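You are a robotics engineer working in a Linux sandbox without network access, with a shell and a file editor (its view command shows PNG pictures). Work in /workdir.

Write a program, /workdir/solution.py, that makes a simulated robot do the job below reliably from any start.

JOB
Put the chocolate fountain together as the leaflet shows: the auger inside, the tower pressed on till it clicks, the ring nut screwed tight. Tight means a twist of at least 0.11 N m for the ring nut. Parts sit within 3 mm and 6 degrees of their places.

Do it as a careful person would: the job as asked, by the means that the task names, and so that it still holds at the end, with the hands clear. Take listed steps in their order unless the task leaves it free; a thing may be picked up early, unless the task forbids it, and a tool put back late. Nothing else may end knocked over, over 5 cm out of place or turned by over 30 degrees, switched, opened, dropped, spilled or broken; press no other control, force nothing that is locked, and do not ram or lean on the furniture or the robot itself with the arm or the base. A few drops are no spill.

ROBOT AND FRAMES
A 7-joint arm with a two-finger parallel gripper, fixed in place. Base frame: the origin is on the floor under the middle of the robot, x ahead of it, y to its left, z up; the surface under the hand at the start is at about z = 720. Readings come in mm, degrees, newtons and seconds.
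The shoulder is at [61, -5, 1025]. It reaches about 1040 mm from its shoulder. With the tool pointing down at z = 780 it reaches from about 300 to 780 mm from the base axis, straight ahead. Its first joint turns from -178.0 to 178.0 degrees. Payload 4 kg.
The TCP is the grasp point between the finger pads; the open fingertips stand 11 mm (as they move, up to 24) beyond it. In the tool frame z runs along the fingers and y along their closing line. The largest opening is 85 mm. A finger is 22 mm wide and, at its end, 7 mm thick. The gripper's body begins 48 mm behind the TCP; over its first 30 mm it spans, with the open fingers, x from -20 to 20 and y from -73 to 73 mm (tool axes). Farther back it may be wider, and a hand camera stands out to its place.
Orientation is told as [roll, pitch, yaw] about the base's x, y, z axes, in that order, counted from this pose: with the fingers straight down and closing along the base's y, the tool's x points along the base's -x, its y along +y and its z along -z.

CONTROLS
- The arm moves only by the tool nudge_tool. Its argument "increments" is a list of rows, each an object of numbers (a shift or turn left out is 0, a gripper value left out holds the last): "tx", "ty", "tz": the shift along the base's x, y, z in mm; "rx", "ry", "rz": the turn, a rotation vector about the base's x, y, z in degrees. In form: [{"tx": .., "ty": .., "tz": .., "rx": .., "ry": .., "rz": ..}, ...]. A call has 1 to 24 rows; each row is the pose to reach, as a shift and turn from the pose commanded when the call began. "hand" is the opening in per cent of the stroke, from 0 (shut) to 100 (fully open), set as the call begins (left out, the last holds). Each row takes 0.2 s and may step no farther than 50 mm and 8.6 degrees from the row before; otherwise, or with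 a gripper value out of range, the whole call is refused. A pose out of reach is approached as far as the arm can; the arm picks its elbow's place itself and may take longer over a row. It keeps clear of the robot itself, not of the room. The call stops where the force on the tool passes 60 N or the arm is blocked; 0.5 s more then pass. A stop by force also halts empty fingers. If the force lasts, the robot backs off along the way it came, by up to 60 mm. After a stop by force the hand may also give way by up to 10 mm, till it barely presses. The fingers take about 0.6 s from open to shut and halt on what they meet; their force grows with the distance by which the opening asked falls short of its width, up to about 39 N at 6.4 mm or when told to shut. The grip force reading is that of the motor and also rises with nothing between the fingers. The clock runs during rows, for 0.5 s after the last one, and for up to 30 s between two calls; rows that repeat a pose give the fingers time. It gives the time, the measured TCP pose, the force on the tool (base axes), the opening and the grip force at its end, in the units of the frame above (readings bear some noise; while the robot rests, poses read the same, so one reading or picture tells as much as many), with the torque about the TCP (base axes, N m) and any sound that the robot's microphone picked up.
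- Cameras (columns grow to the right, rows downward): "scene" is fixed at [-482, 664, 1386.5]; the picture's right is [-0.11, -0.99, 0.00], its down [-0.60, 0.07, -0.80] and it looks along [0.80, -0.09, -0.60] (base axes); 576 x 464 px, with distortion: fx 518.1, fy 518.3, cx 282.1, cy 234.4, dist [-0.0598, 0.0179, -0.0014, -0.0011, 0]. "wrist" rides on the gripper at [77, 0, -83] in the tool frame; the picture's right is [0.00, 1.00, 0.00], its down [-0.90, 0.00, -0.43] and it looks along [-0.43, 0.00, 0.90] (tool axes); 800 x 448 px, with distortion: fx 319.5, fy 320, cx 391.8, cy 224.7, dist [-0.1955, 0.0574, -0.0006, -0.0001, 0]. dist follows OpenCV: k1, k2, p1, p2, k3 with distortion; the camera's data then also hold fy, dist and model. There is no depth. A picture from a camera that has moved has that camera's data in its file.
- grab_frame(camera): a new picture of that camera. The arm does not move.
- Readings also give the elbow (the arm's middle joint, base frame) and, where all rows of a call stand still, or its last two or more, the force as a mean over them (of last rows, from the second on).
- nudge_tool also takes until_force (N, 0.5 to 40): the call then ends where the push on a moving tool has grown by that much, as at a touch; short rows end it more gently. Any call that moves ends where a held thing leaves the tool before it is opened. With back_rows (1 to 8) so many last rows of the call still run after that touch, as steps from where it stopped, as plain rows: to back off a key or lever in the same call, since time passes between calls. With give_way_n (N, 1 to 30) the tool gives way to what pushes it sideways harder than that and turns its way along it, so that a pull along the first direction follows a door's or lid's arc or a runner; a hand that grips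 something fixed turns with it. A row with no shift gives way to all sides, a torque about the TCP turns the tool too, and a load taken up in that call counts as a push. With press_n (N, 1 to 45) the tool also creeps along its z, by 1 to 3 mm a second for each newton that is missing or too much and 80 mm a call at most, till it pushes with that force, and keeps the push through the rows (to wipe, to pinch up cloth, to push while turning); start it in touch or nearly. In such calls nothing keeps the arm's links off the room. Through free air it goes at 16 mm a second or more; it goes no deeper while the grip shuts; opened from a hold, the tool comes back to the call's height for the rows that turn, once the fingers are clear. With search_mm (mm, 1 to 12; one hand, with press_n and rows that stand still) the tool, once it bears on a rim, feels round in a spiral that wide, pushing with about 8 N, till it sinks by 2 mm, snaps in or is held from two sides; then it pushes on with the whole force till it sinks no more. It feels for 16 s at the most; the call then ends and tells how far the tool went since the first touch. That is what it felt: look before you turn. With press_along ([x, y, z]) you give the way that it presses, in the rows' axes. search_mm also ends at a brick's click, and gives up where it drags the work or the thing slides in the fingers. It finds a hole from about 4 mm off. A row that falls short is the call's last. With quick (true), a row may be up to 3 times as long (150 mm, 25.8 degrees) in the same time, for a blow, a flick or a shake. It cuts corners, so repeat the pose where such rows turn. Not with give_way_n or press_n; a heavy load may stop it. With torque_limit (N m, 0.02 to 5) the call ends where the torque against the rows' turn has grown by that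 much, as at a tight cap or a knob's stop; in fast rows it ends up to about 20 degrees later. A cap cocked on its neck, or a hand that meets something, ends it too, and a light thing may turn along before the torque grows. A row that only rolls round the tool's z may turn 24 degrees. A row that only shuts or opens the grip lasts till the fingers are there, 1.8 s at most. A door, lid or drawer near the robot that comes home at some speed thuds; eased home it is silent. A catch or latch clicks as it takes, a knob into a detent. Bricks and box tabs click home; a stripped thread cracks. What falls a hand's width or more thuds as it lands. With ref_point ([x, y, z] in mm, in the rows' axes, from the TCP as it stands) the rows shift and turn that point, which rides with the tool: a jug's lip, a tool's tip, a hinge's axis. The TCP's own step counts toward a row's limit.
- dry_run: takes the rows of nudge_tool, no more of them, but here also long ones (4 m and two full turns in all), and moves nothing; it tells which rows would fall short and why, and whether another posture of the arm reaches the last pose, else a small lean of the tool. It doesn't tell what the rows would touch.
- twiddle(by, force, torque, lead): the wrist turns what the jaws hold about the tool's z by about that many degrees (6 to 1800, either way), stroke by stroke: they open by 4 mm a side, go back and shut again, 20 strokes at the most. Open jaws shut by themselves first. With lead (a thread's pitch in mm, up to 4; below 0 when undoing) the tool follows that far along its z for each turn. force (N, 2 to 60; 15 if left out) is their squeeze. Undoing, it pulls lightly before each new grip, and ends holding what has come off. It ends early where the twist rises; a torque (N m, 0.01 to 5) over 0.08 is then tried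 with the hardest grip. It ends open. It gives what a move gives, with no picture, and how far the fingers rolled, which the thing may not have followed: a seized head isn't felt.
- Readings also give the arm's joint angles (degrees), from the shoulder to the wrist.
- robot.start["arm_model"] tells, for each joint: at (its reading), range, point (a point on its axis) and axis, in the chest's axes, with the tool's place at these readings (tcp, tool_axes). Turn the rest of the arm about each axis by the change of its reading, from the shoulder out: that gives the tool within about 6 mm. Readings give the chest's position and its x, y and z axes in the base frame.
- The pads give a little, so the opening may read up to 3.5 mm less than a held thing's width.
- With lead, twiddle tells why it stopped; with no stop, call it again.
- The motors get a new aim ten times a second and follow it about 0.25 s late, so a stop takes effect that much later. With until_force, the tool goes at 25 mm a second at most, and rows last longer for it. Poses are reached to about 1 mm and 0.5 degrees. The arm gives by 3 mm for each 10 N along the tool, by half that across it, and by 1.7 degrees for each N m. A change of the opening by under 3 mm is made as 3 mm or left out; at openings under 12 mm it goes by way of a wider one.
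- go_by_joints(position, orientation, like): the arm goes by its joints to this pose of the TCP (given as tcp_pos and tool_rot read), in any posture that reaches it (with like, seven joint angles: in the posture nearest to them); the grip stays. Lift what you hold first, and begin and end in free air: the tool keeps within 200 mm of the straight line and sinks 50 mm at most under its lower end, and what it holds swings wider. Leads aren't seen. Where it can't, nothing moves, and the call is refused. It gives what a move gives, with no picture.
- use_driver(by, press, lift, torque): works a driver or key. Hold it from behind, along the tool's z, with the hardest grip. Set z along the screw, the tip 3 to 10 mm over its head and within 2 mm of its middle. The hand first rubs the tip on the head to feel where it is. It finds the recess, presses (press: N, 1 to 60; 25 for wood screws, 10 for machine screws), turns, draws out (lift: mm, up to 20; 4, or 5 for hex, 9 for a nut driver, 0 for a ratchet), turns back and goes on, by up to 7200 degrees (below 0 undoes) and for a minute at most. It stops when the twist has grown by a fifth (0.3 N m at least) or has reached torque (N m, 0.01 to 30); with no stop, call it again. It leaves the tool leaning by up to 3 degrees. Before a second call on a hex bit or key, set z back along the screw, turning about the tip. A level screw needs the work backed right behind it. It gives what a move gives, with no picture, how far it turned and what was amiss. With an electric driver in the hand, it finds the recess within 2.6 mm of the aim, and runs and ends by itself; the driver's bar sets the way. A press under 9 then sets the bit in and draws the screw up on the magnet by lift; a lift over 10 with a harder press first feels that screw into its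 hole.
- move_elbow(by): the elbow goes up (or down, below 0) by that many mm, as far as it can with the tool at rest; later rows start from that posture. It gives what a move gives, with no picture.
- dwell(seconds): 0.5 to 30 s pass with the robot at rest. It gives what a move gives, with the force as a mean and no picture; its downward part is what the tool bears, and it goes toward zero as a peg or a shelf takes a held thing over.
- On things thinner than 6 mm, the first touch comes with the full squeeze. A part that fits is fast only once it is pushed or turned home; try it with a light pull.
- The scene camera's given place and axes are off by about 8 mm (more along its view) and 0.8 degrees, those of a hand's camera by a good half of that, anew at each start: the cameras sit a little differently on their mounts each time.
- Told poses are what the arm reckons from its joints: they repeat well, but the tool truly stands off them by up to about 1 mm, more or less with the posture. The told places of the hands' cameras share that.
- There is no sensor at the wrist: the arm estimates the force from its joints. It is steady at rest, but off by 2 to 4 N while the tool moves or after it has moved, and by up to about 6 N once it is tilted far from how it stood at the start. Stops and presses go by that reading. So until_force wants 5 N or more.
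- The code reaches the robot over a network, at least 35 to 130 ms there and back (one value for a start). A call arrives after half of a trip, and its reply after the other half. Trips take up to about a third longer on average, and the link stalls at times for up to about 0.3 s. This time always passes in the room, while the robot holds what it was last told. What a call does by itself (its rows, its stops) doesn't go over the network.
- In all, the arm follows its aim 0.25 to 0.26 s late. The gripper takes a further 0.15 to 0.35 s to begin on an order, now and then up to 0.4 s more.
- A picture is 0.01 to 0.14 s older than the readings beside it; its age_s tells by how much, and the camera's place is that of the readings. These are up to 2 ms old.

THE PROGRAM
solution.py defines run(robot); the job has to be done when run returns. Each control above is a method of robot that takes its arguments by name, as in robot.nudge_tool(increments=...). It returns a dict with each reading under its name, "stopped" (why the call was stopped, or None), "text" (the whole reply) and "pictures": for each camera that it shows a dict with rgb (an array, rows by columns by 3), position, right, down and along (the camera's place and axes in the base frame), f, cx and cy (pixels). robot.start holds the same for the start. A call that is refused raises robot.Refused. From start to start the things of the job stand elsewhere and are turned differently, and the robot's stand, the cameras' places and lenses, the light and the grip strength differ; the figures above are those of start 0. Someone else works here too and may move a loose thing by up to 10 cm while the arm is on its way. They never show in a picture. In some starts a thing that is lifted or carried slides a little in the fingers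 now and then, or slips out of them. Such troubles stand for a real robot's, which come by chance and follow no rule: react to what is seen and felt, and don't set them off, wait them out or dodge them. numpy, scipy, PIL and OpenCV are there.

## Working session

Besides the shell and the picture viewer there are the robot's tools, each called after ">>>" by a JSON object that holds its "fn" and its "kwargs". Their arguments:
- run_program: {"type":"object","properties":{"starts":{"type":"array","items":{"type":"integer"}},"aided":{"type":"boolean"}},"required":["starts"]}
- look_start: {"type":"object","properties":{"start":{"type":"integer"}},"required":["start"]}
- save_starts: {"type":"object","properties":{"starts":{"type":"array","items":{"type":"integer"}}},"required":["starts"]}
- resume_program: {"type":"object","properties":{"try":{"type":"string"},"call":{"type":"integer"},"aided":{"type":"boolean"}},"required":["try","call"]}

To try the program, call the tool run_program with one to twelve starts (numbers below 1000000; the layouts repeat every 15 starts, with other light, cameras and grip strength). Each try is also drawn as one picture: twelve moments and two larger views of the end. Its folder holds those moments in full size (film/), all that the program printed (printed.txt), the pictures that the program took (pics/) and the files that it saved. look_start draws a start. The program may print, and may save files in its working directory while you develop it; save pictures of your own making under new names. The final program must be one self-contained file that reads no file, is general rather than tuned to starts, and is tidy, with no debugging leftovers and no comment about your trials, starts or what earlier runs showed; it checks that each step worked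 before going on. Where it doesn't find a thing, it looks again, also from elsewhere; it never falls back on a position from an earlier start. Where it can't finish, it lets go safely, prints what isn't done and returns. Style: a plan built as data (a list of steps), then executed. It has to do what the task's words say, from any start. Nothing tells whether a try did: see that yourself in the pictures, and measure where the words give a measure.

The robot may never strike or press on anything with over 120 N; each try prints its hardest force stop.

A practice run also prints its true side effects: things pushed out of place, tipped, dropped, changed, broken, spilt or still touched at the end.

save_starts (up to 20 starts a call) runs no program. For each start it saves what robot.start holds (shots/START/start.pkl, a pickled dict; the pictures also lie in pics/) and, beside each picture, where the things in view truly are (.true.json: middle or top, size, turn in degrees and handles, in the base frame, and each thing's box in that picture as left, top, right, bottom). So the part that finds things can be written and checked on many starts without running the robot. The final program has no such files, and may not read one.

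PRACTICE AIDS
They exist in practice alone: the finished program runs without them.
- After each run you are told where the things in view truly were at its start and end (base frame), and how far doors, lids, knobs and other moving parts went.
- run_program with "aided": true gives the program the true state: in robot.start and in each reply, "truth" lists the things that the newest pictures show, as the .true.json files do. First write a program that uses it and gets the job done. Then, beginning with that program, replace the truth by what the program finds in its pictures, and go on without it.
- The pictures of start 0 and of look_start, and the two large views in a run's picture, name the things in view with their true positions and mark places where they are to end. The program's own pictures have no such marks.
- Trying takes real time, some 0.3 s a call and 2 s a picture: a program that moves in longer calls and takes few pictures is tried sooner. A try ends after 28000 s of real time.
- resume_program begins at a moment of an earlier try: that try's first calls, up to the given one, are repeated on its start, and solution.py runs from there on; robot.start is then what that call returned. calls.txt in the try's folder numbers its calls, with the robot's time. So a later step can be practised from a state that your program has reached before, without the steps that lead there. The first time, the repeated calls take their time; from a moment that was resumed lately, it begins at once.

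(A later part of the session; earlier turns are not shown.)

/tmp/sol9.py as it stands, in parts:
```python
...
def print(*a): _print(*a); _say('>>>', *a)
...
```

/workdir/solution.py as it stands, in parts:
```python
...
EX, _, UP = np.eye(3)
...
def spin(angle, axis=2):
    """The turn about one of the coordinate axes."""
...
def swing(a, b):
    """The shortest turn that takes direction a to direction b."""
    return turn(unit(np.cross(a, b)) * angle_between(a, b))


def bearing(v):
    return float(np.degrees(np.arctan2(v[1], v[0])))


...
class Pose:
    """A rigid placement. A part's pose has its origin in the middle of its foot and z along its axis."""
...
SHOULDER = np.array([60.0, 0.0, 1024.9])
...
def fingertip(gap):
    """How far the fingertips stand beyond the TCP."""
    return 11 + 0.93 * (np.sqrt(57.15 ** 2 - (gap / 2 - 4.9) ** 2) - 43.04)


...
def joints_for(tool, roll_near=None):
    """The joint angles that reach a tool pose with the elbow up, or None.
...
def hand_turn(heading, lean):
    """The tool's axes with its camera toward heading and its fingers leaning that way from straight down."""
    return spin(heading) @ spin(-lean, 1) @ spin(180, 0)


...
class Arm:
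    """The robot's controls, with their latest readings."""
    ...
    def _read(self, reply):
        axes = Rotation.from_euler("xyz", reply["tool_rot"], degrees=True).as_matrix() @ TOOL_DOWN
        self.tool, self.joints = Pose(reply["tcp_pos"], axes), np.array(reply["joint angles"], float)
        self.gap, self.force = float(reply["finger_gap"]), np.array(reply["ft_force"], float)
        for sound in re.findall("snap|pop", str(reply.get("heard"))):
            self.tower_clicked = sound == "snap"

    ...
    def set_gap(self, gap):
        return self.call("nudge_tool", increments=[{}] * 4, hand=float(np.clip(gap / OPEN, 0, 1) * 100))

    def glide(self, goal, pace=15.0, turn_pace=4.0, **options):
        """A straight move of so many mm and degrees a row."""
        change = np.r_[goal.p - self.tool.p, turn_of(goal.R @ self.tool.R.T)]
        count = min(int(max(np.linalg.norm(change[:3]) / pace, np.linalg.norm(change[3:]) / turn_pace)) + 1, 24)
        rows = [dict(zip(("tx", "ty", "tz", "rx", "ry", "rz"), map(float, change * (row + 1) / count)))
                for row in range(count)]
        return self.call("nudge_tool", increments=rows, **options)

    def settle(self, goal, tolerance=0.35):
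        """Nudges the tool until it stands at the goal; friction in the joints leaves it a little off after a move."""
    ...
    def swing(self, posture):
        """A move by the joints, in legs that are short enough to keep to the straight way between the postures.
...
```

```bash
cd /workdir; ls runs/091_start5013; wc -l runs/091_start5013/calls.txt; tail -90 runs/091_start5013/calls.txt | cut -c1-170
```

```text
calls.txt
film
film.png
pics
printed.txt
solution.py
516 runs/091_start5013/calls.txt
427 698.0 s nudge_tool
428 702.1 s nudge_tool
429 703.2 s nudge_tool
430 704.5 s dwell
431 704.5 s grab_frame
432 708.8 s nudge_tool
433 713.1 s nudge_tool
434 713.9 s nudge_tool
435 716.2 s nudge_tool
436 720.3 s nudge_tool
437 724.3 s nudge_tool
438 726.0 s nudge_tool
439 727.1 s dwell
440 727.1 s grab_frame
441 731.5 s nudge_tool
442 736.0 s nudge_tool
443 738.4 s nudge_tool
444 742.4 s nudge_tool
445 746.5 s nudge_tool
446 747.4 s nudge_tool
447 748.5 s dwell
448 748.5 s grab_frame
449 752.9 s nudge_tool
450 757.1 s nudge_tool
451 757.8 s nudge_tool
452 758.8 s nudge_tool
453 759.5 s nudge_tool
454 760.2 s nudge_tool
455 761.0 s nudge_tool
456 763.4 s nudge_tool
457 767.6 s nudge_tool
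458 771.7 s nudge_tool
459 772.6 s nudge_tool
460 773.7 s dwell
461 773.7 s grab_frame
462 778.0 s nudge_tool
463 782.4 s nudge_tool
464 783.1 s nudge_tool
465 783.9 s nudge_tool
466 784.6 s nudge_tool
467 785.4 s nudge_tool
468 787.7 s nudge_tool
469 791.8 s nudge_tool
470 795.9 s nudge_tool
471 797.2 s nudge_tool
472 798.3 s dwell
473 798.3 s grab_frame
474 802.7 s nudge_tool
475 807.1 s nudge_tool
476 809.5 s nudge_tool
477 813.5 s nudge_tool
478 817.7 s nudge_tool
479 818.8 s nudge_tool
480 819.9 s dwell
481 819.9 s grab_frame
482 822.2 s nudge_tool
483 824.0 s go_by_joints
484 828.2 s go_by_joints
485 832.5 s go_by_joints
486 833.5 s dwell
487 833.5 s grab_frame
488 836.4 s nudge_tool
489 837.2 s nudge_tool
490 837.9 s nudge_tool
491 840.9 s nudge_tool
492 842.0 s dwell
493 842.0 s grab_frame
494 845.1 s nudge_tool
495 848.0 s nudge_tool
496 849.1 s dwell
497 849.1 s grab_frame
498 852.3 s nudge_tool
499 854.1 s nudge_tool
500 855.4 s nudge_tool
501 867.4 s twiddle
502 868.4 s nudge_tool
503 871.4 s nudge_tool
504 872.5 s dwell
505 872.5 s grab_frame
506 875.8 s nudge_tool
507 878.5 s nudge_tool
508 879.6 s dwell
509 879.6 s grab_frame
510 882.7 s nudge_tool
511 883.4 s nudge_tool
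512 887.4 s nudge_tool
513 890.2 s go_by_joints
514 894.6 s go_by_joints
515 895.7 s dwell
516 895.7 s grab_frame
```

View /workdir/runs/091_start5013/film.png

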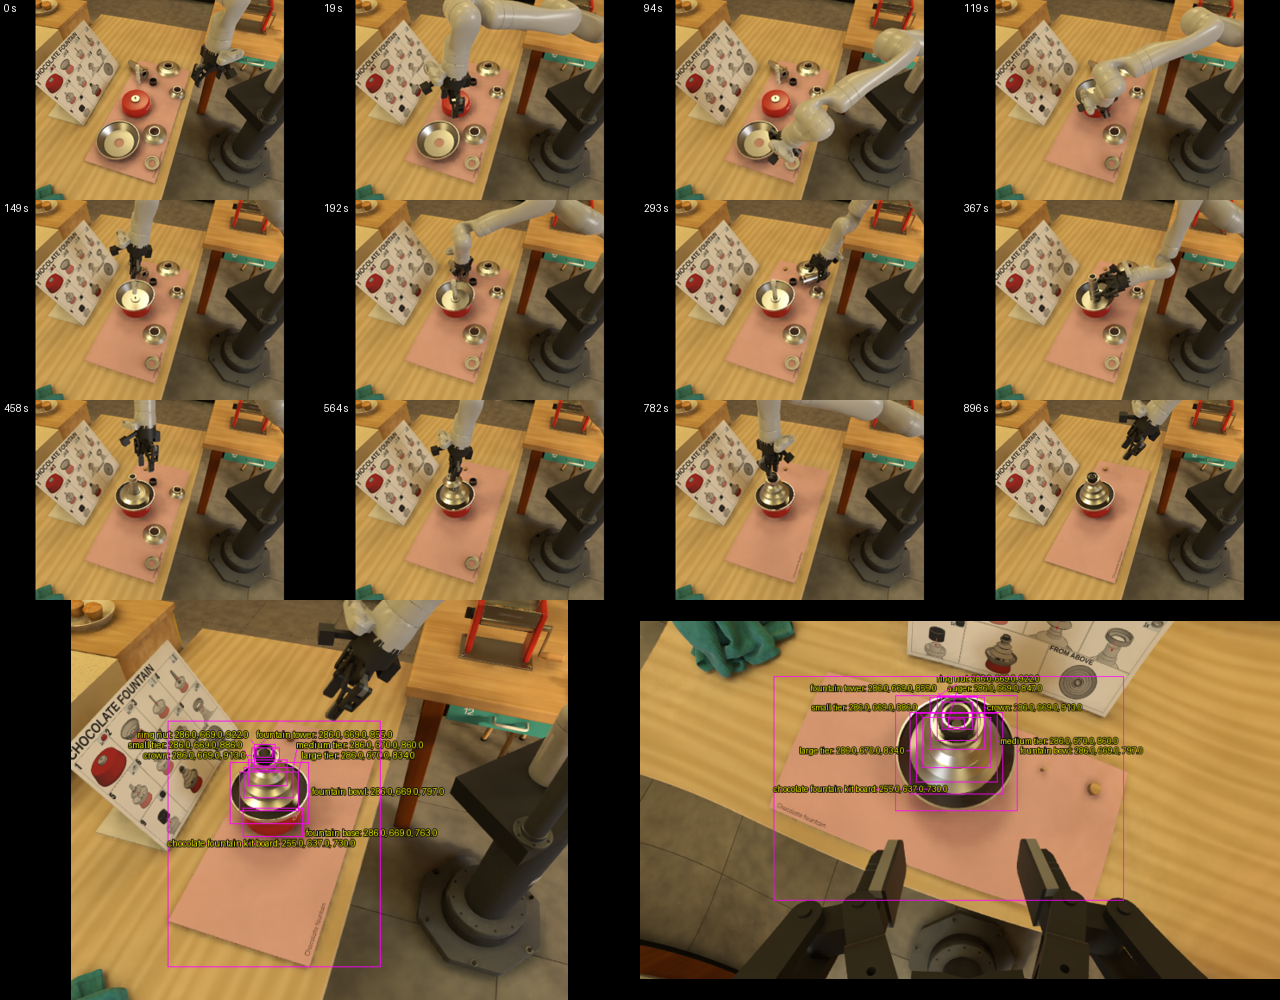

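```bash
cd /workdir; python3 - <<'E'
import pickle,glob,re,collections
C=collections.Counter(); ex={}
for d in sorted(glob.glob('runs/0[5-9]*/snaps.pkl')):
    try: log,S=pickle.load(open(d,'rb'))
    except Exception: continue
    if len(log)<300: continue
    clicked=None; st=[]
    for n,kw,r in log:
        if not isinstance(r,str):
            for s in re.findall('snap|pop',str(r.get('heard'))): clicked=s=='snap'
        st.append(clicked)
    for s in S:
        t=s['truth']
        if 'large tier' in s['mounted'] and 'crown' in s['mounted'] and all(k in t for k in('tower','large tier','crown')):
            k=(st[s['i']],t['tower']['centre'][2],t['large tier']['centre'][2],t['crown']['centre'][2]); C[k]+=1; ex.setdefault(k,set()).add(d.split('/')[1])
    for n,kw,r in log:
        if not isinstance(r,str) and n in('grab_frame','dwell') and r.get('heard'): print('heard in',n,d,r['heard'])
for k in sorted(C,key=str): print(k,C[k],sorted(ex[k])[:4])
H=collections.Counter()
for d in sorted(glob.glob('runs/0[5-9]*/snaps.pkl')):
    log,S=pickle.load(open(d,'rb'))
    for n,kw,r in log:
        if not isinstance(r,str) and r.get('heard'): H[(n,str(r['heard']))]+=1
print(H)
E
```

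```text
(False, 854.0, 833.0, 912.0) 222 ['058_start77', '058_start79', '058_start80', '058_start81']
(False, 855.0, 835.0, 913.0) 72 ['058_start78', '061_start1008', '070_start1005', '072_start2019']
(False, 856.0, 835.0, 914.0) 1 ['072_start2019']
(False, 856.0, 836.0, 914.0) 1 ['072_start2019']
(False, 857.0, 836.0, 914.0) 1 ['079_start3021']
(None, 854.0, 833.0, 912.0) 50 ['062_start1010', '065_start1010', '069_start1008', '071_start1010']
(None, 854.0, 834.0, 912.0) 38 ['067_start1008', '069_start1008', '070_start1005', '071_start1010']
(True, 854.0, 833.0, 912.0) 251 ['058_start77', '058_start79', '058_start80', '058_start81']
(True, 854.0, 834.0, 912.0) 1231 ['058_start77', '058_start78', '058_start79', '058_start80']
(True, 855.0, 834.0, 913.0) 2 ['072_start2010']
Counter({('nudge_tool', 'snap'): 227, ('twiddle', 'pop'): 102, ('nudge_tool', 'pop'): 62, ('nudge_tool', 'thud'): 42, ('go_by_joints', 'thud'): 8, ('twiddle', 'snap'): 7, ('go_by_joints', 'pop'): 4, ('nudge_tool', 'thud, thud, thud'): 1})
```

```bash
cd /workdir; python3 - <<'E'
import pickle
log,S=pickle.load(open('runs/072_start2010/snaps.pkl','rb'))
for k,s in enumerate(S):
    t=s['truth']
    if 'crown' in s['mounted']: print(k,s['i'],[t[n]['centre'][2] if n in t else None for n in('tower','large tier','crown','ring nut')],t.get('tower',{}).get('foot_top_z'),t.get('tower',{}).get('tilt'))
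E
grep -n "heard" runs/072_start2010/log.txt | tail -12 | cut -c1-190; ls runs/091_start5013/pics | tail -12; cat $(ls runs/091_start5013/pics/*wrist.json | sort -V | tail -2 | head -1)
```

```text
52 311 [854.0, 834.0, 912.0, 734.0] [781.0, 927.0] 0
53 316 [854.0, 834.0, 912.0, 734.0] [781.0, 927.0] 0
54 322 [854.0, 834.0, 912.0, 770.0] [781.0, 927.0] 0
55 328 [854.0, 834.0, 912.0, 956.0] [781.0, 927.0] 0
56 336 [854.0, 834.0, 912.0, 942.0] [781.0, 927.0] 0
57 346 [854.0, 834.0, 912.0, 927.0] [781.0, 927.0] 0
58 351 [854.0, 834.0, 912.0, 927.0] [781.0, 927.0] 0
59 361 [855.0, 834.0, 913.0, 927.0] [782.0, 928.0] 0
60 370 [855.0, 834.0, 913.0, 925.0] [782.0, 928.0] 0
61 379 [854.0, 833.0, 912.0, 923.0] [781.0, 927.0] 0
62 390 [854.0, 833.0, 912.0, 922.0] [781.0, 927.0] 0
63 399 [854.0, 833.0, 912.0, 921.0] [781.0, 927.0] 0
64 411 [854.0, 833.0, 912.0, 921.0] [781.0, 927.0] 0
65 417 [854.0, 833.0, 912.0, 921.0] [781.0, 927.0] 0
66 423 [854.0, 833.0, 912.0, 921.0] [781.0, 927.0] 0
67 427 [854.0, 833.0, 912.0, 921.0] [781.0, 927.0] 0
68 437 [854.0, 833.0, 912.0, 921.0] [781.0, 927.0] 0
69 441 [854.0, 833.0, 912.0, 921.0] [781.0, 927.0] 0
70 454 [854.0, 833.0, 912.0, 921.0] [781.0, 927.0] 0
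71 458 [854.0, 833.0, 912.0, 921.0] [781.0, 927.0] 0
72 464 [854.0, 833.0, 912.0, 921.0] [781.0, 927.0] 0
17:[85 p18 160s] nudge_tool heard None | stopped in row 15: TOUCH [321.3, 632.7, 912.3] [0.8, -1.3, -0.1] 20.8 
32:[153 p26 266s] nudge_tool heard snap |  [318.4, 625.7, 851.7] [-4.1, -12.6, 20.7] 41.6 
79:[357 p58 598s] nudge_tool heard pop |  [322.8, 631.9, 961.3] [1.1, -2.6, 5.8] 30.0 
80:[359 p58 603s] nudge_tool heard snap |  [323.1, 632.6, 961.5] [2.0, -0.1, 1.2] 29.7 
83:[375 p60 642s] nudge_tool heard pop |  [323.0, 631.5, 958.9] [-1.1, -2.2, 3.6] 29.7 
84:[376 p60 646s] nudge_tool heard snap |  [323.6, 632.2, 958.1] [-0.9, -1.4, 3.1] 29.7 
92:[433 p67 762s] twiddle heard None |  [322.3, 633.6, 944.1] [1.0, 0.2, -0.9] 58.1 60.0
96:[450 p69 797s] twiddle heard None | the twist at the wrist rose to the torque asked for [322.3, 633.7, 943.1] [0.3, -0.9, -0.6] 57.8 1.0
533_wrist.json
533_wrist.png
539_wrist.json
539_wrist.png
543_wrist.json
543_wrist.png
552_wrist.json
552_wrist.png
556_wrist.json
556_wrist.png
563_wrist.json
563_wrist.png
{"position": [216.1, 694.5, 1030.9], "right": [0.4111, 0.9111, 0.0306], "down": [0.8208, -0.3845, 0.4224], "along": [0.3966, -0.1485, -0.9059], "f": 319.5, "cx": 391.8, "cy": 224.7, "fy": 320.0, "dist": [-0.1955, 0.0574, -0.0006, -0.0001, 0], "model": "radial", "age_s": 0.026}
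```

```bash
cd /workdir; cat dev/src/*.py > solution.py; cat >> solution.py <<'E'

def run(robot):
    arm = Arm(robot)
    axis = np.array([286.3, 669.0, 0]); out = bearing(axis - SHOULDER); side = spin(out + 90)[:, 0]
    R = hand_turn(out, 6)
    def at(off, z): return Pose(axis + off * side + z * UP - fingertip(0) * R[:, 2], R)
    def say(tag, rep): print(tag, rep.get("heard"), rep["tcp_pos"], rep["ft_force"], rep["stopped"])
    arm.set_gap(0)
    arm.swing(joints_for(at(45, 990))); arm.settle(at(45, 990)); arm.glide(at(45, 922), pace=5, until_force=8); arm.settle(at(45, 922))
    arm.glide(at(31, 922), pace=2)
    for k in range(14):
        d = -0.8 * side
        rep = robot.nudge_tool(increments=[dict(tx=float(d[0]), ty=float(d[1]))]); say(k, rep)
        if rep.get("heard"): break
    arm._read(rep); arm.glide(at(45, 922), pace=3)
E
```

```text
(no output)
```

>>> {"fn": "resume_program", "kwargs": {"try": "091_start5013", "call": 516}}

```text
start 5013: the program crashed; ended at 898 s after 1 calls; force stops 0; side effects: none; picture: runs/092_start5013/film.png
truly, at the start (base frame, mm): crown middle [-5.0, 730.0, 731.0], turned -94.0 degrees; fountain bowl middle [142.0, 813.0, 745.0], turned -45.0 degrees; auger middle [424.0, 594.0, 787.0], turned -45.0 degrees; large tier middle [445.0, 405.0, 739.0], turned -161.0 degrees; medium tier middle [110.0, 661.0, 739.0], turned -45.0 degrees; small tier middle [269.0, 452.0, 739.0], turned 110.0 degrees; fountain tower middle [507.0, 563.0, 748.0], turned -55.0 degrees; ring nut middle [385.0, 529.0, 737.0], turned 75.0 degrees; chocolate fountain kit board middle [255.0, 636.0, 730.0], turned -45.0 degrees; fountain base middle [287.0, 668.0, 763.0], turned -45.0 degrees
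truly, at the end (base frame, mm): crown middle [286.0, 669.0, 913.0], turned -111.0 degrees; fountain bowl middle [286.0, 669.0, 797.0], turned -83.0 degrees; auger middle [286.0, 669.0, 847.0], turned -30.0 degrees; large tier middle [286.0, 670.0, 834.0], turned -38.0 degrees; medium tier middle [286.0, 670.0, 860.0], turned -62.0 degrees; small tier middle [286.0, 669.0, 886.0], turned -17.0 degrees; fountain tower middle [286.0, 669.0, 855.0], turned -92.0 degrees; ring nut middle [286.0, 669.0, 922.0], turned 25.0 degrees; fountain base middle [286.0, 669.0, 763.0], turned -45.0 degrees; chocolate fountain kit board middle [255.0, 637.0, 730.0], turned -45.0 degrees
Traceback (most recent call last):
  File "solution.py", line 2114, in run
    arm.swing(joints_for(at(45, 990))); arm.settle(at(45, 990)); arm.glide(at(45, 922), pace=5, until_force=8); arm.settle(at(45, 922))
    ~~~~~~~~~^^^^^^^^^^^^^^^^^^^^^^^^^
  File "solution.py", line 823, in swing
    for joints in postures_between(self.joints, posture, 110):
                  ~~~~~~~~~~~~~~~~^^^^^^^^^^^^^^^^^^^^^^^^^^^
  File "solution.py", line 635, in postures_between
    return np.linspace(start, end, int(np.abs(end - start).max() / step) + 2)[1:]
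                                              ~~~~^~~~~~~
TypeError: unsupported operand type(s) for -: 'NoneType' and 'float'
```

```bash
cd /workdir; cp dev/final_091.py solution.py
```

```text
(no output)
```

```bash
cd /workdir; cat dev/src/*.py > solution.py; cat >> solution.py <<'E'

axis = np.array([286.3, 669.0, 0]); out = bearing(axis - SHOULDER); side = spin(out + 90)[:, 0]
R_ = hand_turn(out, 20)
def at(off, z): return Pose(axis + off * side + z * UP - (fingertip(0) - 6) * R_[:, 2], R_)
def run(robot):
    arm = Arm(robot)
    def say(tag, rep): print(tag, rep.get("heard"), rep["tcp_pos"], rep["ft_force"], rep["stopped"])
    arm.set_gap(0)
    arm.swing(joints_for(at(50, 985))); arm.settle(at(50, 985)); arm.glide(at(50, 927), pace=5, until_force=8); arm.settle(at(50, 927))
    arm.glide(at(33, 927), pace=2)
    print("clicked in the meantime", arm.tower_clicked)
    for k in range(14):
        d = -0.9 * side
        rep = robot.nudge_tool(increments=[dict(tx=float(d[0]), ty=float(d[1]))]); say(k, rep)
        if rep.get("heard"): break
    arm._read(rep); arm.glide(at(50, 927), pace=3)
E
python3 -c "
exec(open('solution.py').read())
for a in ((50,985),(50,927),(22,927)): print(joints_for(at(*a)))"
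```

```text
[76.12057058 42.60609491  0.         55.06210996  1.85416591 62.40897916
 -5.37970203]
[76.12057058 44.5555951   0.         62.09715423  2.04621283 53.4296048
 -5.74018471]
[73.43126428 44.30646459  0.         62.59016275  0.90639572 53.11942188
 -2.53644242]
```

>>> {"fn": "resume_program", "kwargs": {"try": "091_start5013", "call": 516}}

```text
start 5013: the program ran to its end; ended at 914 s after 13 calls; force stops 0; side effects: none; picture: runs/093_start5013/film.png
truly, at the start (base frame, mm): crown middle [-5.0, 730.0, 731.0], turned -94.0 degrees; fountain bowl middle [142.0, 813.0, 745.0], turned -45.0 degrees; auger middle [424.0, 594.0, 787.0], turned -45.0 degrees; large tier middle [445.0, 405.0, 739.0], turned -161.0 degrees; medium tier middle [110.0, 661.0, 739.0], turned -45.0 degrees; small tier middle [269.0, 452.0, 739.0], turned 110.0 degrees; fountain tower middle [507.0, 563.0, 748.0], turned -55.0 degrees; ring nut middle [385.0, 529.0, 737.0], turned 75.0 degrees; chocolate fountain kit board middle [255.0, 636.0, 730.0], turned -45.0 degrees; fountain base middle [287.0, 668.0, 763.0], turned -45.0 degrees
truly, at the end (base frame, mm): crown middle [286.0, 669.0, 912.0], turned -111.0 degrees; fountain bowl middle [286.0, 669.0, 797.0], turned -83.0 degrees; auger middle [286.0, 669.0, 847.0], turned -30.0 degrees; large tier middle [286.0, 670.0, 833.0], turned -38.0 degrees; medium tier middle [286.0, 670.0, 859.0], turned -62.0 degrees; small tier middle [286.0, 669.0, 885.0], turned -17.0 degrees; fountain tower middle [286.0, 669.0, 854.0], turned -92.0 degrees; ring nut middle [286.0, 669.0, 921.0], turned 25.0 degrees; fountain base middle [286.0, 669.0, 763.0], turned -45.0 degrees; chocolate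 fountain kit board middle [255.0, 637.0, 730.0], turned -45.0 degrees; chocolate fountain leaflet middle [516.0, 849.0, 853.0], turned -44.0 degrees
clicked in the meantime False
0 None [254.3, 673.1, 944.0] [-0.1, 0.6, -2.5] None
1 None [254.7, 673.6, 944.0] [-2.0, 0.0, -1.9] None
2 None [254.7, 673.5, 943.8] [-2.3, 0.9, -1.7] None
3 pop [257.0, 672.2, 943.6] [-0.6, 1.0, -1.7] None
```

```bash
cd /workdir; cp dev/final_091.py solution.py
```

```text
(no output)
```

```bash
cd /workdir; cmp solution.py dev/final_091.py && cmp solution.py runs/091_start5013/solution.py && echo same
```

```text
same
```

>>> {"fn": "run_program", "kwargs": {"starts": [5022,5023,5024,5029,5030,5031,5032,5033,5034,5037,5038,5039]}}

```text
start 5022: the program ran to its end; ended at 892 s after 545 calls; force stops 0; side effects: none; picture: runs/094_start5022/film.png
truly, at the start (base frame, mm): crown middle [467.0, 548.0, 731.0], turned -25.0 degrees; fountain bowl middle [675.0, 485.0, 745.0], turned -4.0 degrees; auger middle [670.0, 120.0, 787.0], turned -90.0 degrees; large tier middle [561.0, -46.0, 739.0], turned -151.0 degrees; medium tier middle [495.0, 390.0, 739.0], turned -90.0 degrees; small tier middle [471.0, 195.0, 739.0], turned -67.0 degrees; fountain tower middle [733.0, -28.0, 747.0], turned 49.0 degrees; ring nut middle [742.0, 250.0, 735.0], turned 119.0 degrees
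truly, at the end (base frame, mm): crown middle [625.0, 270.0, 913.0], turned -56.0 degrees; fountain bowl middle [626.0, 271.0, 797.0], turned -47.0 degrees; auger middle [625.0, 271.0, 847.0], turned -71.0 degrees; large tier middle [625.0, 271.0, 834.0], turned -92.0 degrees; medium tier middle [625.0, 271.0, 860.0], turned -115.0 degrees; small tier middle [625.0, 270.0, 886.0], turned -107.0 degrees; fountain tower middle [625.0, 270.0, 855.0], turned -155.0 degrees; ring nut middle [625.0, 270.0, 921.0], turned -31.0 degrees; fountain base middle [625.0, 271.0, 763.0], turned -90.0 degrees; chocolate fountain kit board middle [580.0, 270.0, 730.0], turned -90.0 degrees
slide the medium tier down the tower: the medium tier has left the fingers
The fountain is put together.

start 5023: the program ran to its end; ended at 2704 s after 854 calls; force stops 0; side effects: none; picture: runs/094_start5023/film.png
truly, at the start (base frame, mm): crown middle [99.0, 591.0, 731.0], turned 114.0 degrees; fountain bowl middle [283.0, 672.0, 745.0], turned -45.0 degrees; auger middle [566.0, 452.0, 787.0], turned -45.0 degrees; large tier middle [494.0, 255.0, 739.0], turned -134.0 degrees; medium tier middle [251.0, 520.0, 739.0], turned -45.0 degrees; small tier middle [337.0, 376.0, 739.0], turned -38.0 degrees; fountain tower middle [606.0, 334.0, 748.0], turned 98.0 degrees; ring nut middle [673.0, 391.0, 737.0], turned 168.0 degrees
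truly, at the end (base frame, mm): crown middle [99.0, 591.0, 731.0], turned 114.0 degrees; fountain bowl middle [427.0, 527.0, 797.0], turned -69.0 degrees; auger middle [428.0, 527.0, 847.0], turned -30.0 degrees; large tier middle [494.0, 255.0, 739.0], turned -134.0 degrees; medium tier middle [251.0, 520.0, 739.0], turned -45.0 degrees; small tier middle [337.0, 376.0, 739.0], turned -38.0 degrees; fountain tower middle [609.0, 335.0, 748.0], turned 40.0 degrees; ring nut middle [673.0, 391.0, 737.0], turned 168.0 degrees; fountain base middle [428.0, 527.0, 763.0], turned -45.0 degrees; chocolate fountain kit board middle [396.0, 495.0, 730.0], turned -45.0 degrees; chocolate fountain leaflet middle [673.0, 668.0, 853.0], turned -57.0 degrees
press the tower on over the auger: the tower is not to be seen
press the tower on over the auger: the tower is not to be seen
press the tower on over the auger: the tower is not to be seen
press the tower on over the auger: the tower is not to be seen
press the tower on over the auger: the tower is not to be seen
press the tower on over the auger: the tower is not to be seen
press the tower on over the auger: the tower is not to be seen
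Not done: press the tower on over the auger; make sure that the tower has clicked; slide the large tier down the tower; slide the medium tier down the tower; slide the small tier down the tower; put the crown on; make sure that the tower is still clicked; set the ring nut on its thread; run the ring nut down; screw the ring nut tight; check the fountain with the hand clear.

start 5024: the program ran to its end; ended at 1095 s after 677 calls; force stops 0; side effects: none; picture: runs/094_start5024/film.png
truly, at the start (base frame, mm): crown middle [392.0, 543.0, 730.0], turned 112.0 degrees; fountain bowl middle [610.0, 418.0, 745.0], turned 8.0 degrees; auger middle [620.0, 70.0, 787.0], turned -90.0 degrees; large tier middle [435.0, -93.0, 738.0], turned 119.0 degrees; medium tier middle [445.0, 340.0, 739.0], turned -90.0 degrees; small tier middle [378.0, 217.0, 739.0], turned -14.0 degrees; fountain tower middle [753.0, -33.0, 742.0], turned 103.0 degrees; ring nut middle [696.0, 102.0, 734.0], turned -111.0 degrees; fountain base middle [575.0, 220.0, 763.0], turned -90.0 degrees; chocolate fountain kit board middle [530.0, 220.0, 730.0], turned -90.0 degrees
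truly, at the end (base frame, mm): crown middle [575.0, 221.0, 912.0], turned 37.0 degrees; fountain bowl middle [575.0, 221.0, 797.0], turned -60.0 degrees; auger middle [575.0, 220.0, 847.0], turned -94.0 degrees; large tier middle [575.0, 221.0, 834.0], turned 167.0 degrees; medium tier middle [575.0, 220.0, 860.0], turned -120.0 degrees; small tier middle [575.0, 221.0, 886.0], turned -76.0 degrees; fountain tower middle [575.0, 220.0, 854.0], turned -76.0 degrees; ring nut middle [575.0, 220.0, 921.0], turned -159.0 degrees; fountain base middle [575.0, 220.0, 763.0], turned -90.0 degrees; chocolate fountain kit board middle [530.0, 220.0, 730.0], turned -90.0 degrees
press the tower on over the auger: the tower does not go onto its seat
press the tower on over the auger: the bowl has come off its seat
The fountain is put together.

start 5029: the program ran to its end; ended at 779 s after 460 calls; force stops 0; side effects: none; picture: runs/094_start5029/film.png
truly, at the start (base frame, mm): crown middle [496.0, 509.0, 729.0], turned 110.0 degrees; fountain bowl middle [675.0, 375.0, 745.0], turned -90.0 degrees; auger middle [720.0, 20.0, 787.0], turned -89.0 degrees; large tier middle [526.0, -158.0, 738.0], turned -73.0 degrees; medium tier middle [545.0, 290.0, 739.0], turned -90.0 degrees; small tier middle [497.0, 129.0, 739.0], turned -67.0 degrees; fountain tower middle [768.0, 10.0, 747.0], turned 112.0 degrees; ring nut middle [735.0, -126.0, 737.0], turned 90.0 degrees
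truly, at the end (base frame, mm): crown middle [675.0, 170.0, 912.0], turned 36.0 degrees; fountain bowl middle [675.0, 171.0, 797.0], turned -124.0 degrees; auger middle [675.0, 170.0, 847.0], turned -70.0 degrees; large tier middle [676.0, 170.0, 834.0], turned -23.0 degrees; medium tier middle [676.0, 170.0, 860.0], turned -130.0 degrees; small tier middle [676.0, 170.0, 886.0], turned -25.0 degrees; fountain tower middle [675.0, 170.0, 854.0], turned -106.0 degrees; ring nut middle [675.0, 170.0, 921.0], turned 79.0 degrees; fountain base middle [675.0, 170.0, 763.0], turned -90.0 degrees; chocolate fountain kit board middle [630.0, 170.0, 730.0], turned -90.0 degrees
The fountain is put together.

start 5030: the program ran to its end; ended at 773 s after 467 calls; force stops 0; side effects: none; picture: runs/094_start5030/film.png
truly, at the start (base frame, mm): crown middle [436.0, 473.0, 731.0], turned -171.0 degrees; fountain bowl middle [621.0, 379.0, 745.0], turned -13.0 degrees; auger middle [620.0, 20.0, 787.0], turned -90.0 degrees; large tier middle [408.0, -83.0, 739.0], turned -85.0 degrees; medium tier middle [445.0, 290.0, 739.0], turned -90.0 degrees; small tier middle [436.0, 97.0, 739.0], turned -21.0 degrees; fountain tower middle [556.0, -118.0, 748.0], turned 9.0 degrees; ring nut middle [590.0, -30.0, 737.0], turned 169.0 degrees; fountain base middle [575.0, 170.0, 763.0], turned -90.0 degrees; chocolate fountain kit board middle [530.0, 170.0, 730.0], turned -90.0 degrees
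truly, at the end (base frame, mm): crown middle [576.0, 170.0, 912.0], turned 155.0 degrees; fountain bowl middle [576.0, 170.0, 797.0], turned -55.0 degrees; auger middle [575.0, 170.0, 847.0], turned -70.0 degrees; large tier middle [575.0, 170.0, 833.0], turned -26.0 degrees; medium tier middle [575.0, 170.0, 859.0], turned -88.0 degrees; small tier middle [576.0, 170.0, 885.0], turned 12.0 degrees; fountain tower middle [576.0, 170.0, 854.0], turned -70.0 degrees; ring nut middle [576.0, 170.0, 921.0], turned 133.0 degrees; fountain base middle [575.0, 170.0, 763.0], turned -90.0 degrees; chocolate fountain kit board middle [530.0, 170.0, 730.0], turned -90.0 degrees
The fountain is put together.

start 5031: the program ran to its end; ended at 831 s after 484 calls; force stops 0; side effects: none; picture: runs/094_start5031/film.png
truly, at the start (base frame, mm): crown middle [17.0, 585.0, 731.0], turned 138.0 degrees; fountain bowl middle [177.0, 636.0, 745.0], turned -45.0 degrees; auger middle [460.0, 417.0, 787.0], turned -45.0 degrees; large tier middle [397.0, 282.0, 739.0], turned -175.0 degrees; medium tier middle [145.0, 484.0, 739.0], turned -45.0 degrees; small tier middle [212.0, 356.0, 739.0], turned -114.0 degrees; fountain tower middle [607.0, 214.0, 742.0], turned -142.0 degrees; ring nut middle [623.0, 331.0, 735.0], turned 146.0 degrees; fountain base middle [322.0, 491.0, 763.0], turned -45.0 degrees; chocolate fountain kit board middle [290.0, 460.0, 730.0], turned -45.0 degrees
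truly, at the end (base frame, mm): crown middle [321.0, 492.0, 912.0], turned 110.0 degrees; fountain bowl middle [322.0, 492.0, 797.0], turned -79.0 degrees; auger middle [322.0, 492.0, 847.0], turned -30.0 degrees; large tier middle [322.0, 492.0, 834.0], turned -170.0 degrees; medium tier middle [321.0, 492.0, 860.0], turned -50.0 degrees; small tier middle [321.0, 491.0, 886.0], turned -89.0 degrees; fountain tower middle [322.0, 492.0, 854.0], turned 161.0 degrees; ring nut middle [322.0, 492.0, 921.0], turned 168.0 degrees; fountain base middle [322.0, 492.0, 763.0], turned -45.0 degrees; chocolate fountain kit board middle [290.0, 460.0, 730.0], turned -45.0 degrees
The fountain is put together.

start 5032: the program ran to its end; ended at 969 s after 544 calls; force stops 0; side effects: none; picture: runs/094_start5032/film.png
truly, at the start (base frame, mm): crown middle [59.0, 618.0, 729.0], turned 78.0 degrees; fountain bowl middle [283.0, 672.0, 745.0], turned -45.0 degrees; auger middle [566.0, 452.0, 787.0], turned -45.0 degrees; large tier middle [554.0, 283.0, 739.0], turned -133.0 degrees; medium tier middle [251.0, 520.0, 739.0], turned -45.0 degrees; small tier middle [391.0, 353.0, 739.0], turned -35.0 degrees; fountain tower middle [656.0, 504.0, 742.0], turned 47.0 degrees; ring nut middle [313.0, 405.0, 737.0], turned -53.0 degrees
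truly, at the end (base frame, mm): crown middle [427.0, 527.0, 912.0], turned -115.0 degrees; fountain bowl middle [428.0, 528.0, 797.0], turned -69.0 degrees; auger middle [427.0, 527.0, 847.0], turned -21.0 degrees; large tier middle [427.0, 527.0, 833.0], turned 49.0 degrees; medium tier middle [427.0, 527.0, 859.0], turned 152.0 degrees; small tier middle [427.0, 528.0, 885.0], turned -108.0 degrees; fountain tower middle [427.0, 527.0, 854.0], turned -166.0 degrees; ring nut middle [427.0, 527.0, 921.0], turned 109.0 degrees; fountain base middle [428.0, 527.0, 763.0], turned -45.0 degrees; chocolate fountain kit board middle [396.0, 495.0, 730.0], turned -45.0 degrees
slide the large tier down the tower: the large tier has left the fingers
slide the medium tier down the tower: the medium tier has left the fingers
The fountain is put together.

start 5033: the program ran to its end; ended at 795 s after 466 calls; force stops 0; side effects: none; picture: runs/094_start5033/film.png
truly, at the start (base frame, mm): crown middle [372.0, 481.0, 729.0], turned -162.0 degrees; fountain bowl middle [616.0, 360.0, 745.0], turned -174.0 degrees; auger middle [620.0, 20.0, 787.0], turned -90.0 degrees; large tier middle [463.0, -101.0, 739.0], turned -177.0 degrees; medium tier middle [445.0, 290.0, 739.0], turned -90.0 degrees; small tier middle [402.0, 127.0, 739.0], turned 48.0 degrees; fountain tower middle [596.0, -62.0, 747.0], turned -56.0 degrees; ring nut middle [691.0, 12.0, 735.0], turned 159.0 degrees; fountain base middle [575.0, 170.0, 763.0], turned -90.0 degrees; chocolate fountain kit board middle [530.0, 170.0, 730.0], turned -90.0 degrees
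truly, at the end (base frame, mm): crown middle [575.0, 170.0, 912.0], turned 108.0 degrees; fountain bowl middle [576.0, 170.0, 797.0], turned 146.0 degrees; auger middle [575.0, 170.0, 847.0], turned -71.0 degrees; large tier middle [575.0, 170.0, 834.0], turned -127.0 degrees; medium tier middle [576.0, 170.0, 860.0], turned -90.0 degrees; small tier middle [576.0, 170.0, 886.0], turned 78.0 degrees; fountain tower middle [575.0, 170.0, 854.0], turned 124.0 degrees; ring nut middle [575.0, 170.0, 921.0], turned 133.0 degrees; fountain base middle [575.0, 170.0, 763.0], turned -90.0 degrees; chocolate fountain kit board middle [530.0, 170.0, 730.0], turned -90.0 degrees
The fountain is put together.

start 5034: the program ran to its end; ended at 815 s after 469 calls; force stops 0; side effects: none; picture: runs/094_start5034/film.png
truly, at the start (base frame, mm): crown middle [86.0, 605.0, 731.0], turned 155.0 degrees; fountain bowl middle [248.0, 636.0, 745.0], turned -45.0 degrees; auger middle [530.0, 417.0, 787.0], turned -45.0 degrees; large tier middle [475.0, 204.0, 739.0], turned 12.0 degrees; medium tier middle [216.0, 484.0, 739.0], turned -45.0 degrees; small tier middle [371.0, 322.0, 739.0], turned -45.0 degrees; fountain tower middle [630.0, 376.0, 748.0], turned -54.0 degrees; ring nut middle [239.0, 375.0, 737.0], turned -68.0 degrees; fountain base middle [393.0, 491.0, 763.0], turned -45.0 degrees; chocolate fountain kit board middle [361.0, 460.0, 730.0], turned -45.0 degrees
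truly, at the end (base frame, mm): crown middle [392.0, 493.0, 912.0], turned 120.0 degrees; fountain bowl middle [393.0, 492.0, 797.0], turned -79.0 degrees; auger middle [393.0, 492.0, 847.0], turned -30.0 degrees; large tier middle [392.0, 492.0, 834.0], turned 15.0 degrees; medium tier middle [393.0, 492.0, 860.0], turned -41.0 degrees; small tier middle [393.0, 492.0, 886.0], turned -71.0 degrees; fountain tower middle [392.0, 492.0, 854.0], turned 160.0 degrees; ring nut middle [392.0, 492.0, 921.0], turned -81.0 degrees; fountain base middle [393.0, 492.0, 763.0], turned -45.0 degrees; chocolate fountain kit board middle [361.0, 460.0, 730.0], turned -45.0 degrees
The fountain is put together.

start 5037: the program ran to its end; ended at 848 s after 483 calls; force stops 0; side effects: none; picture: runs/094_start5037/film.png
truly, at the start (base frame, mm): crown middle [467.0, 548.0, 731.0], turned -25.0 degrees; fountain bowl middle [675.0, 485.0, 745.0], turned -4.0 degrees; auger middle [670.0, 120.0, 787.0], turned -90.0 degrees; large tier middle [561.0, -46.0, 739.0], turned -151.0 degrees; medium tier middle [495.0, 390.0, 739.0], turned -90.0 degrees; small tier middle [471.0, 195.0, 739.0], turned -67.0 degrees; fountain tower middle [733.0, -28.0, 747.0], turned 49.0 degrees; ring nut middle [742.0, 250.0, 735.0], turned 119.0 degrees; fountain base middle [625.0, 270.0, 763.0], turned -90.0 degrees; chocolate fountain kit board middle [580.0, 270.0, 730.0], turned -90.0 degrees
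truly, at the end (base frame, mm): crown middle [625.0, 271.0, 920.0], turned -48.0 degrees; fountain bowl middle [625.0, 271.0, 797.0], turned -47.0 degrees; auger middle [625.0, 270.0, 847.0], turned -70.0 degrees; large tier middle [625.0, 271.0, 835.0], turned -95.0 degrees; medium tier middle [625.0, 271.0, 861.0], turned -101.0 degrees; small tier middle [625.0, 271.0, 887.0], turned -160.0 degrees; fountain tower middle [625.0, 270.0, 855.0], turned -155.0 degrees; ring nut middle [558.0, 40.0, 737.0], turned 11.0 degrees; fountain base middle [625.0, 270.0, 763.0], turned -90.0 degrees; chocolate fountain kit board middle [580.0, 270.0, 730.0], turned -90.0 degrees
slide the small tier down the tower: the small tier has left the fingers
put the crown on: the crown has left the fingers
put the crown on: the crown has to be taken another way
put the crown on: the hand can't get at the crown
put the crown on: the hand can't get at the crown
put the crown on: the hand can't get at the crown
put the crown on: the hand can't get at the crown
put the crown on: the hand can't get at the crown
Not done: put the crown on; make sure that the tower is still clicked; set the ring nut on its thread; run the ring nut down; screw the ring nut tight; check the fountain with the hand clear.

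start 5038: the program ran to its end; ended at 871 s after 527 calls; force stops 0; side effects: none; picture: runs/094_start5038/film.png
truly, at the start (base frame, mm): crown middle [99.0, 591.0, 731.0], turned 114.0 degrees; fountain bowl middle [283.0, 672.0, 745.0], turned -45.0 degrees; auger middle [566.0, 452.0, 787.0], turned -45.0 degrees; large tier middle [494.0, 255.0, 739.0], turned -134.0 degrees; medium tier middle [251.0, 520.0, 739.0], turned -45.0 degrees; small tier middle [337.0, 376.0, 739.0], turned -38.0 degrees; fountain tower middle [606.0, 334.0, 748.0], turned 98.0 degrees; ring nut middle [673.0, 391.0, 737.0], turned 168.0 degrees; chocolate fountain kit board middle [396.0, 495.0, 730.0], turned -45.0 degrees; fountain base middle [428.0, 527.0, 763.0], turned -45.0 degrees
truly, at the end (base frame, mm): crown middle [428.0, 527.0, 912.0], turned 58.0 degrees; fountain bowl middle [428.0, 528.0, 797.0], turned -69.0 degrees; auger middle [428.0, 527.0, 847.0], turned -29.0 degrees; large tier middle [428.0, 527.0, 834.0], turned -141.0 degrees; medium tier middle [428.0, 527.0, 860.0], turned -80.0 degrees; small tier middle [428.0, 528.0, 886.0], turned 8.0 degrees; fountain tower middle [428.0, 527.0, 854.0], turned -118.0 degrees; ring nut middle [428.0, 527.0, 921.0], turned 145.0 degrees; fountain base middle [428.0, 527.0, 763.0], turned -45.0 degrees; chocolate fountain kit board middle [396.0, 495.0, 730.0], turned -45.0 degrees
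put the crown on: the crown has left the fingers
The fountain is put together.

start 5039: the program ran to its end; ended at 799 s after 476 calls; force stops 0; side effects: none; picture: runs/094_start5039/film.png
truly, at the start (base frame, mm): crown middle [392.0, 543.0, 730.0], turned 112.0 degrees; fountain bowl middle [610.0, 418.0, 745.0], turned 8.0 degrees; auger middle [620.0, 70.0, 787.0], turned -90.0 degrees; large tier middle [435.0, -93.0, 738.0], turned 119.0 degrees; medium tier middle [445.0, 340.0, 739.0], turned -90.0 degrees; small tier middle [378.0, 217.0, 739.0], turned -14.0 degrees; fountain tower middle [753.0, -33.0, 742.0], turned 103.0 degrees; ring nut middle [696.0, 102.0, 734.0], turned -111.0 degrees
truly, at the end (base frame, mm): crown middle [575.0, 221.0, 912.0], turned 31.0 degrees; fountain bowl middle [575.0, 221.0, 797.0], turned -30.0 degrees; auger middle [575.0, 221.0, 847.0], turned -80.0 degrees; large tier middle [576.0, 221.0, 833.0], turned 168.0 degrees; medium tier middle [575.0, 220.0, 859.0], turned -111.0 degrees; small tier middle [575.0, 221.0, 885.0], turned -75.0 degrees; fountain tower middle [575.0, 221.0, 854.0], turned -66.0 degrees; ring nut middle [575.0, 221.0, 921.0], turned -128.0 degrees; fountain base middle [575.0, 220.0, 763.0], turned -90.0 degrees; chocolate fountain kit board middle [530.0, 220.0, 730.0], turned -90.0 degrees
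The fountain is put together.
```

```bash
cd /workdir; ls runs/094_start5023/pics | grep png | sort -V | head -60 | tr '\n' ' '; ls runs/094_start5023/pics | wc -l;  ls runs/094_start5037/pics | grep png | sort -V | tail -22 | tr '\n' ' '; sed -n 190,234p dev/src/f_find.py
```

```text
000_scene.png 000_wrist.png 001_scene.png 008_wrist.png 011_wrist.png 015_wrist.png 018_wrist.png 024_wrist.png 029_wrist.png 034_wrist.png 038_wrist.png 041_wrist.png 045_wrist.png 049_wrist.png 054_wrist.png 059_wrist.png 063_wrist.png 066_wrist.png 070_wrist.png 075_wrist.png 078_wrist.png 083_wrist.png 087_wrist.png 091_wrist.png 094_wrist.png 097_wrist.png 101_wrist.png 105_wrist.png 109_wrist.png 113_wrist.png 116_wrist.png 119_wrist.png 122_wrist.png 126_wrist.png 130_wrist.png 135_wrist.png 138_wrist.png 141_wrist.png 145_wrist.png 149_wrist.png 152_wrist.png 157_wrist.png 160_wrist.png 164_wrist.png 167_wrist.png 170_wrist.png 173_wrist.png 177_wrist.png 181_wrist.png 186_wrist.png 194_wrist.png 198_wrist.png 205_wrist.png 214_wrist.png 221_wrist.png 225_wrist.png 228_wrist.png 231_wrist.png 234_wrist.png 238_wrist.png 486
416_wrist.png 420_wrist.png 430_wrist.png 437_wrist.png 445_wrist.png 454_wrist.png 466_wrist.png 470_wrist.png 473_wrist.png 476_wrist.png 479_wrist.png 483_wrist.png 488_wrist.png 492_wrist.png 496_wrist.png 499_wrist.png 505_wrist.png 510_wrist.png 514_wrist.png 518_wrist.png 522_wrist.png 526_wrist.png def best_on_tiles(name, poses, tiles, step, ground, rough_views, views, world):
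    """The likeliest of these poses anywhere on the tiles, found in the rough views, and how sure it is."""
    shape, spots, guesses, scores = SHAPES[name], square(TILE / 2, step) @ world["board"].R.T, [], []
    sketch = "rough auger" if name == "auger" else name
    for tile in tiles:
        points = ground.landings(np.zeros((1, 3)), tile + square(24, 12)) + 10 * UP
        worth = [view.sees(points, bodies_of(world)).mean() ** 2 / np.linalg.norm(view.camera.p - tile)
                 for view in views]
        nearest = [rough_views[index] for index in np.argsort(worth)[-3:]]
        for pose in poses:
            places = ground.landings(pose.outer(shape.skin[::3]), tile + spots)
            middle = np.median(places, axis=0)
            matches = scan(sketch, pose.shifted(middle), places - middle, nearest, {})
            guesses.append(pose.shifted(places[matches.argmax()]))
            scores.append(matches.max())
    finds = [(0.0, None, 0.0)]
    marks = np.array([np.r_[guess.outer(shape.middle), guess.axis * shape.reach] for guess in guesses])
    for index in set(peaks(scores, marks, 15, 8) + peaks(scores, marks[:, :3], 50, 6)):
        if scores[index] > 0.45 * max(scores):
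            pose, share = refined(name, guesses[index], views, world)
            on_table = world["board"].inner(pose.outer(shape.middle))[0] > TABLE_FRONT
            if on_table and distance_of(pose.outer(shape.skin), world, FIXTURES) > -5:
                finds.append((2 * share + scores[index], pose, min(share, share + scores[index] - 0.25)))
    return max(finds, key=lambda find: find[0])[1:]


def find_resting(name, views, world, span=480):
    """The part's likeliest pose on the level, out to span from the board's middle, and how sure it is."""
    tiles, ground, finds = tiles_by_clutter(views, world, span), Ground(world), []
    rough_views = [view.wiped(bodies_of(world, ["board", "pin"]), 0.9) for view in views]
    for poses in rests(name):
        count = max(900 // len(poses), len(tiles) // 9)
        finds.append(best_on_tiles(name, poses, tiles[:count], 2.5, ground, rough_views, views, world))
        if finds[-1][1] > FOUND:
            break
    return max(finds, key=lambda find: find[1])


def find_leaning(name, views, world):
    """The part's likeliest pose where it has fallen on the fountain or against something, and how sure it is."""
    board, tiles = world["board"], tiles_by_clutter(views, world, 480)
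    tiles = np.vstack([tiles[board.inner(tiles)[:, 0] > -150][:8], world["base"].p + square(TILE, TILE) @ board.R.T])
    ground = Ground(world, set(world) - FIXTURES)
    rough_views = [view.unexplained(world).wiped([], 2.0) for view in views]
    return best_on_tiles(name, attitudes(name), tiles, 4, ground, rough_views, views, world)
```

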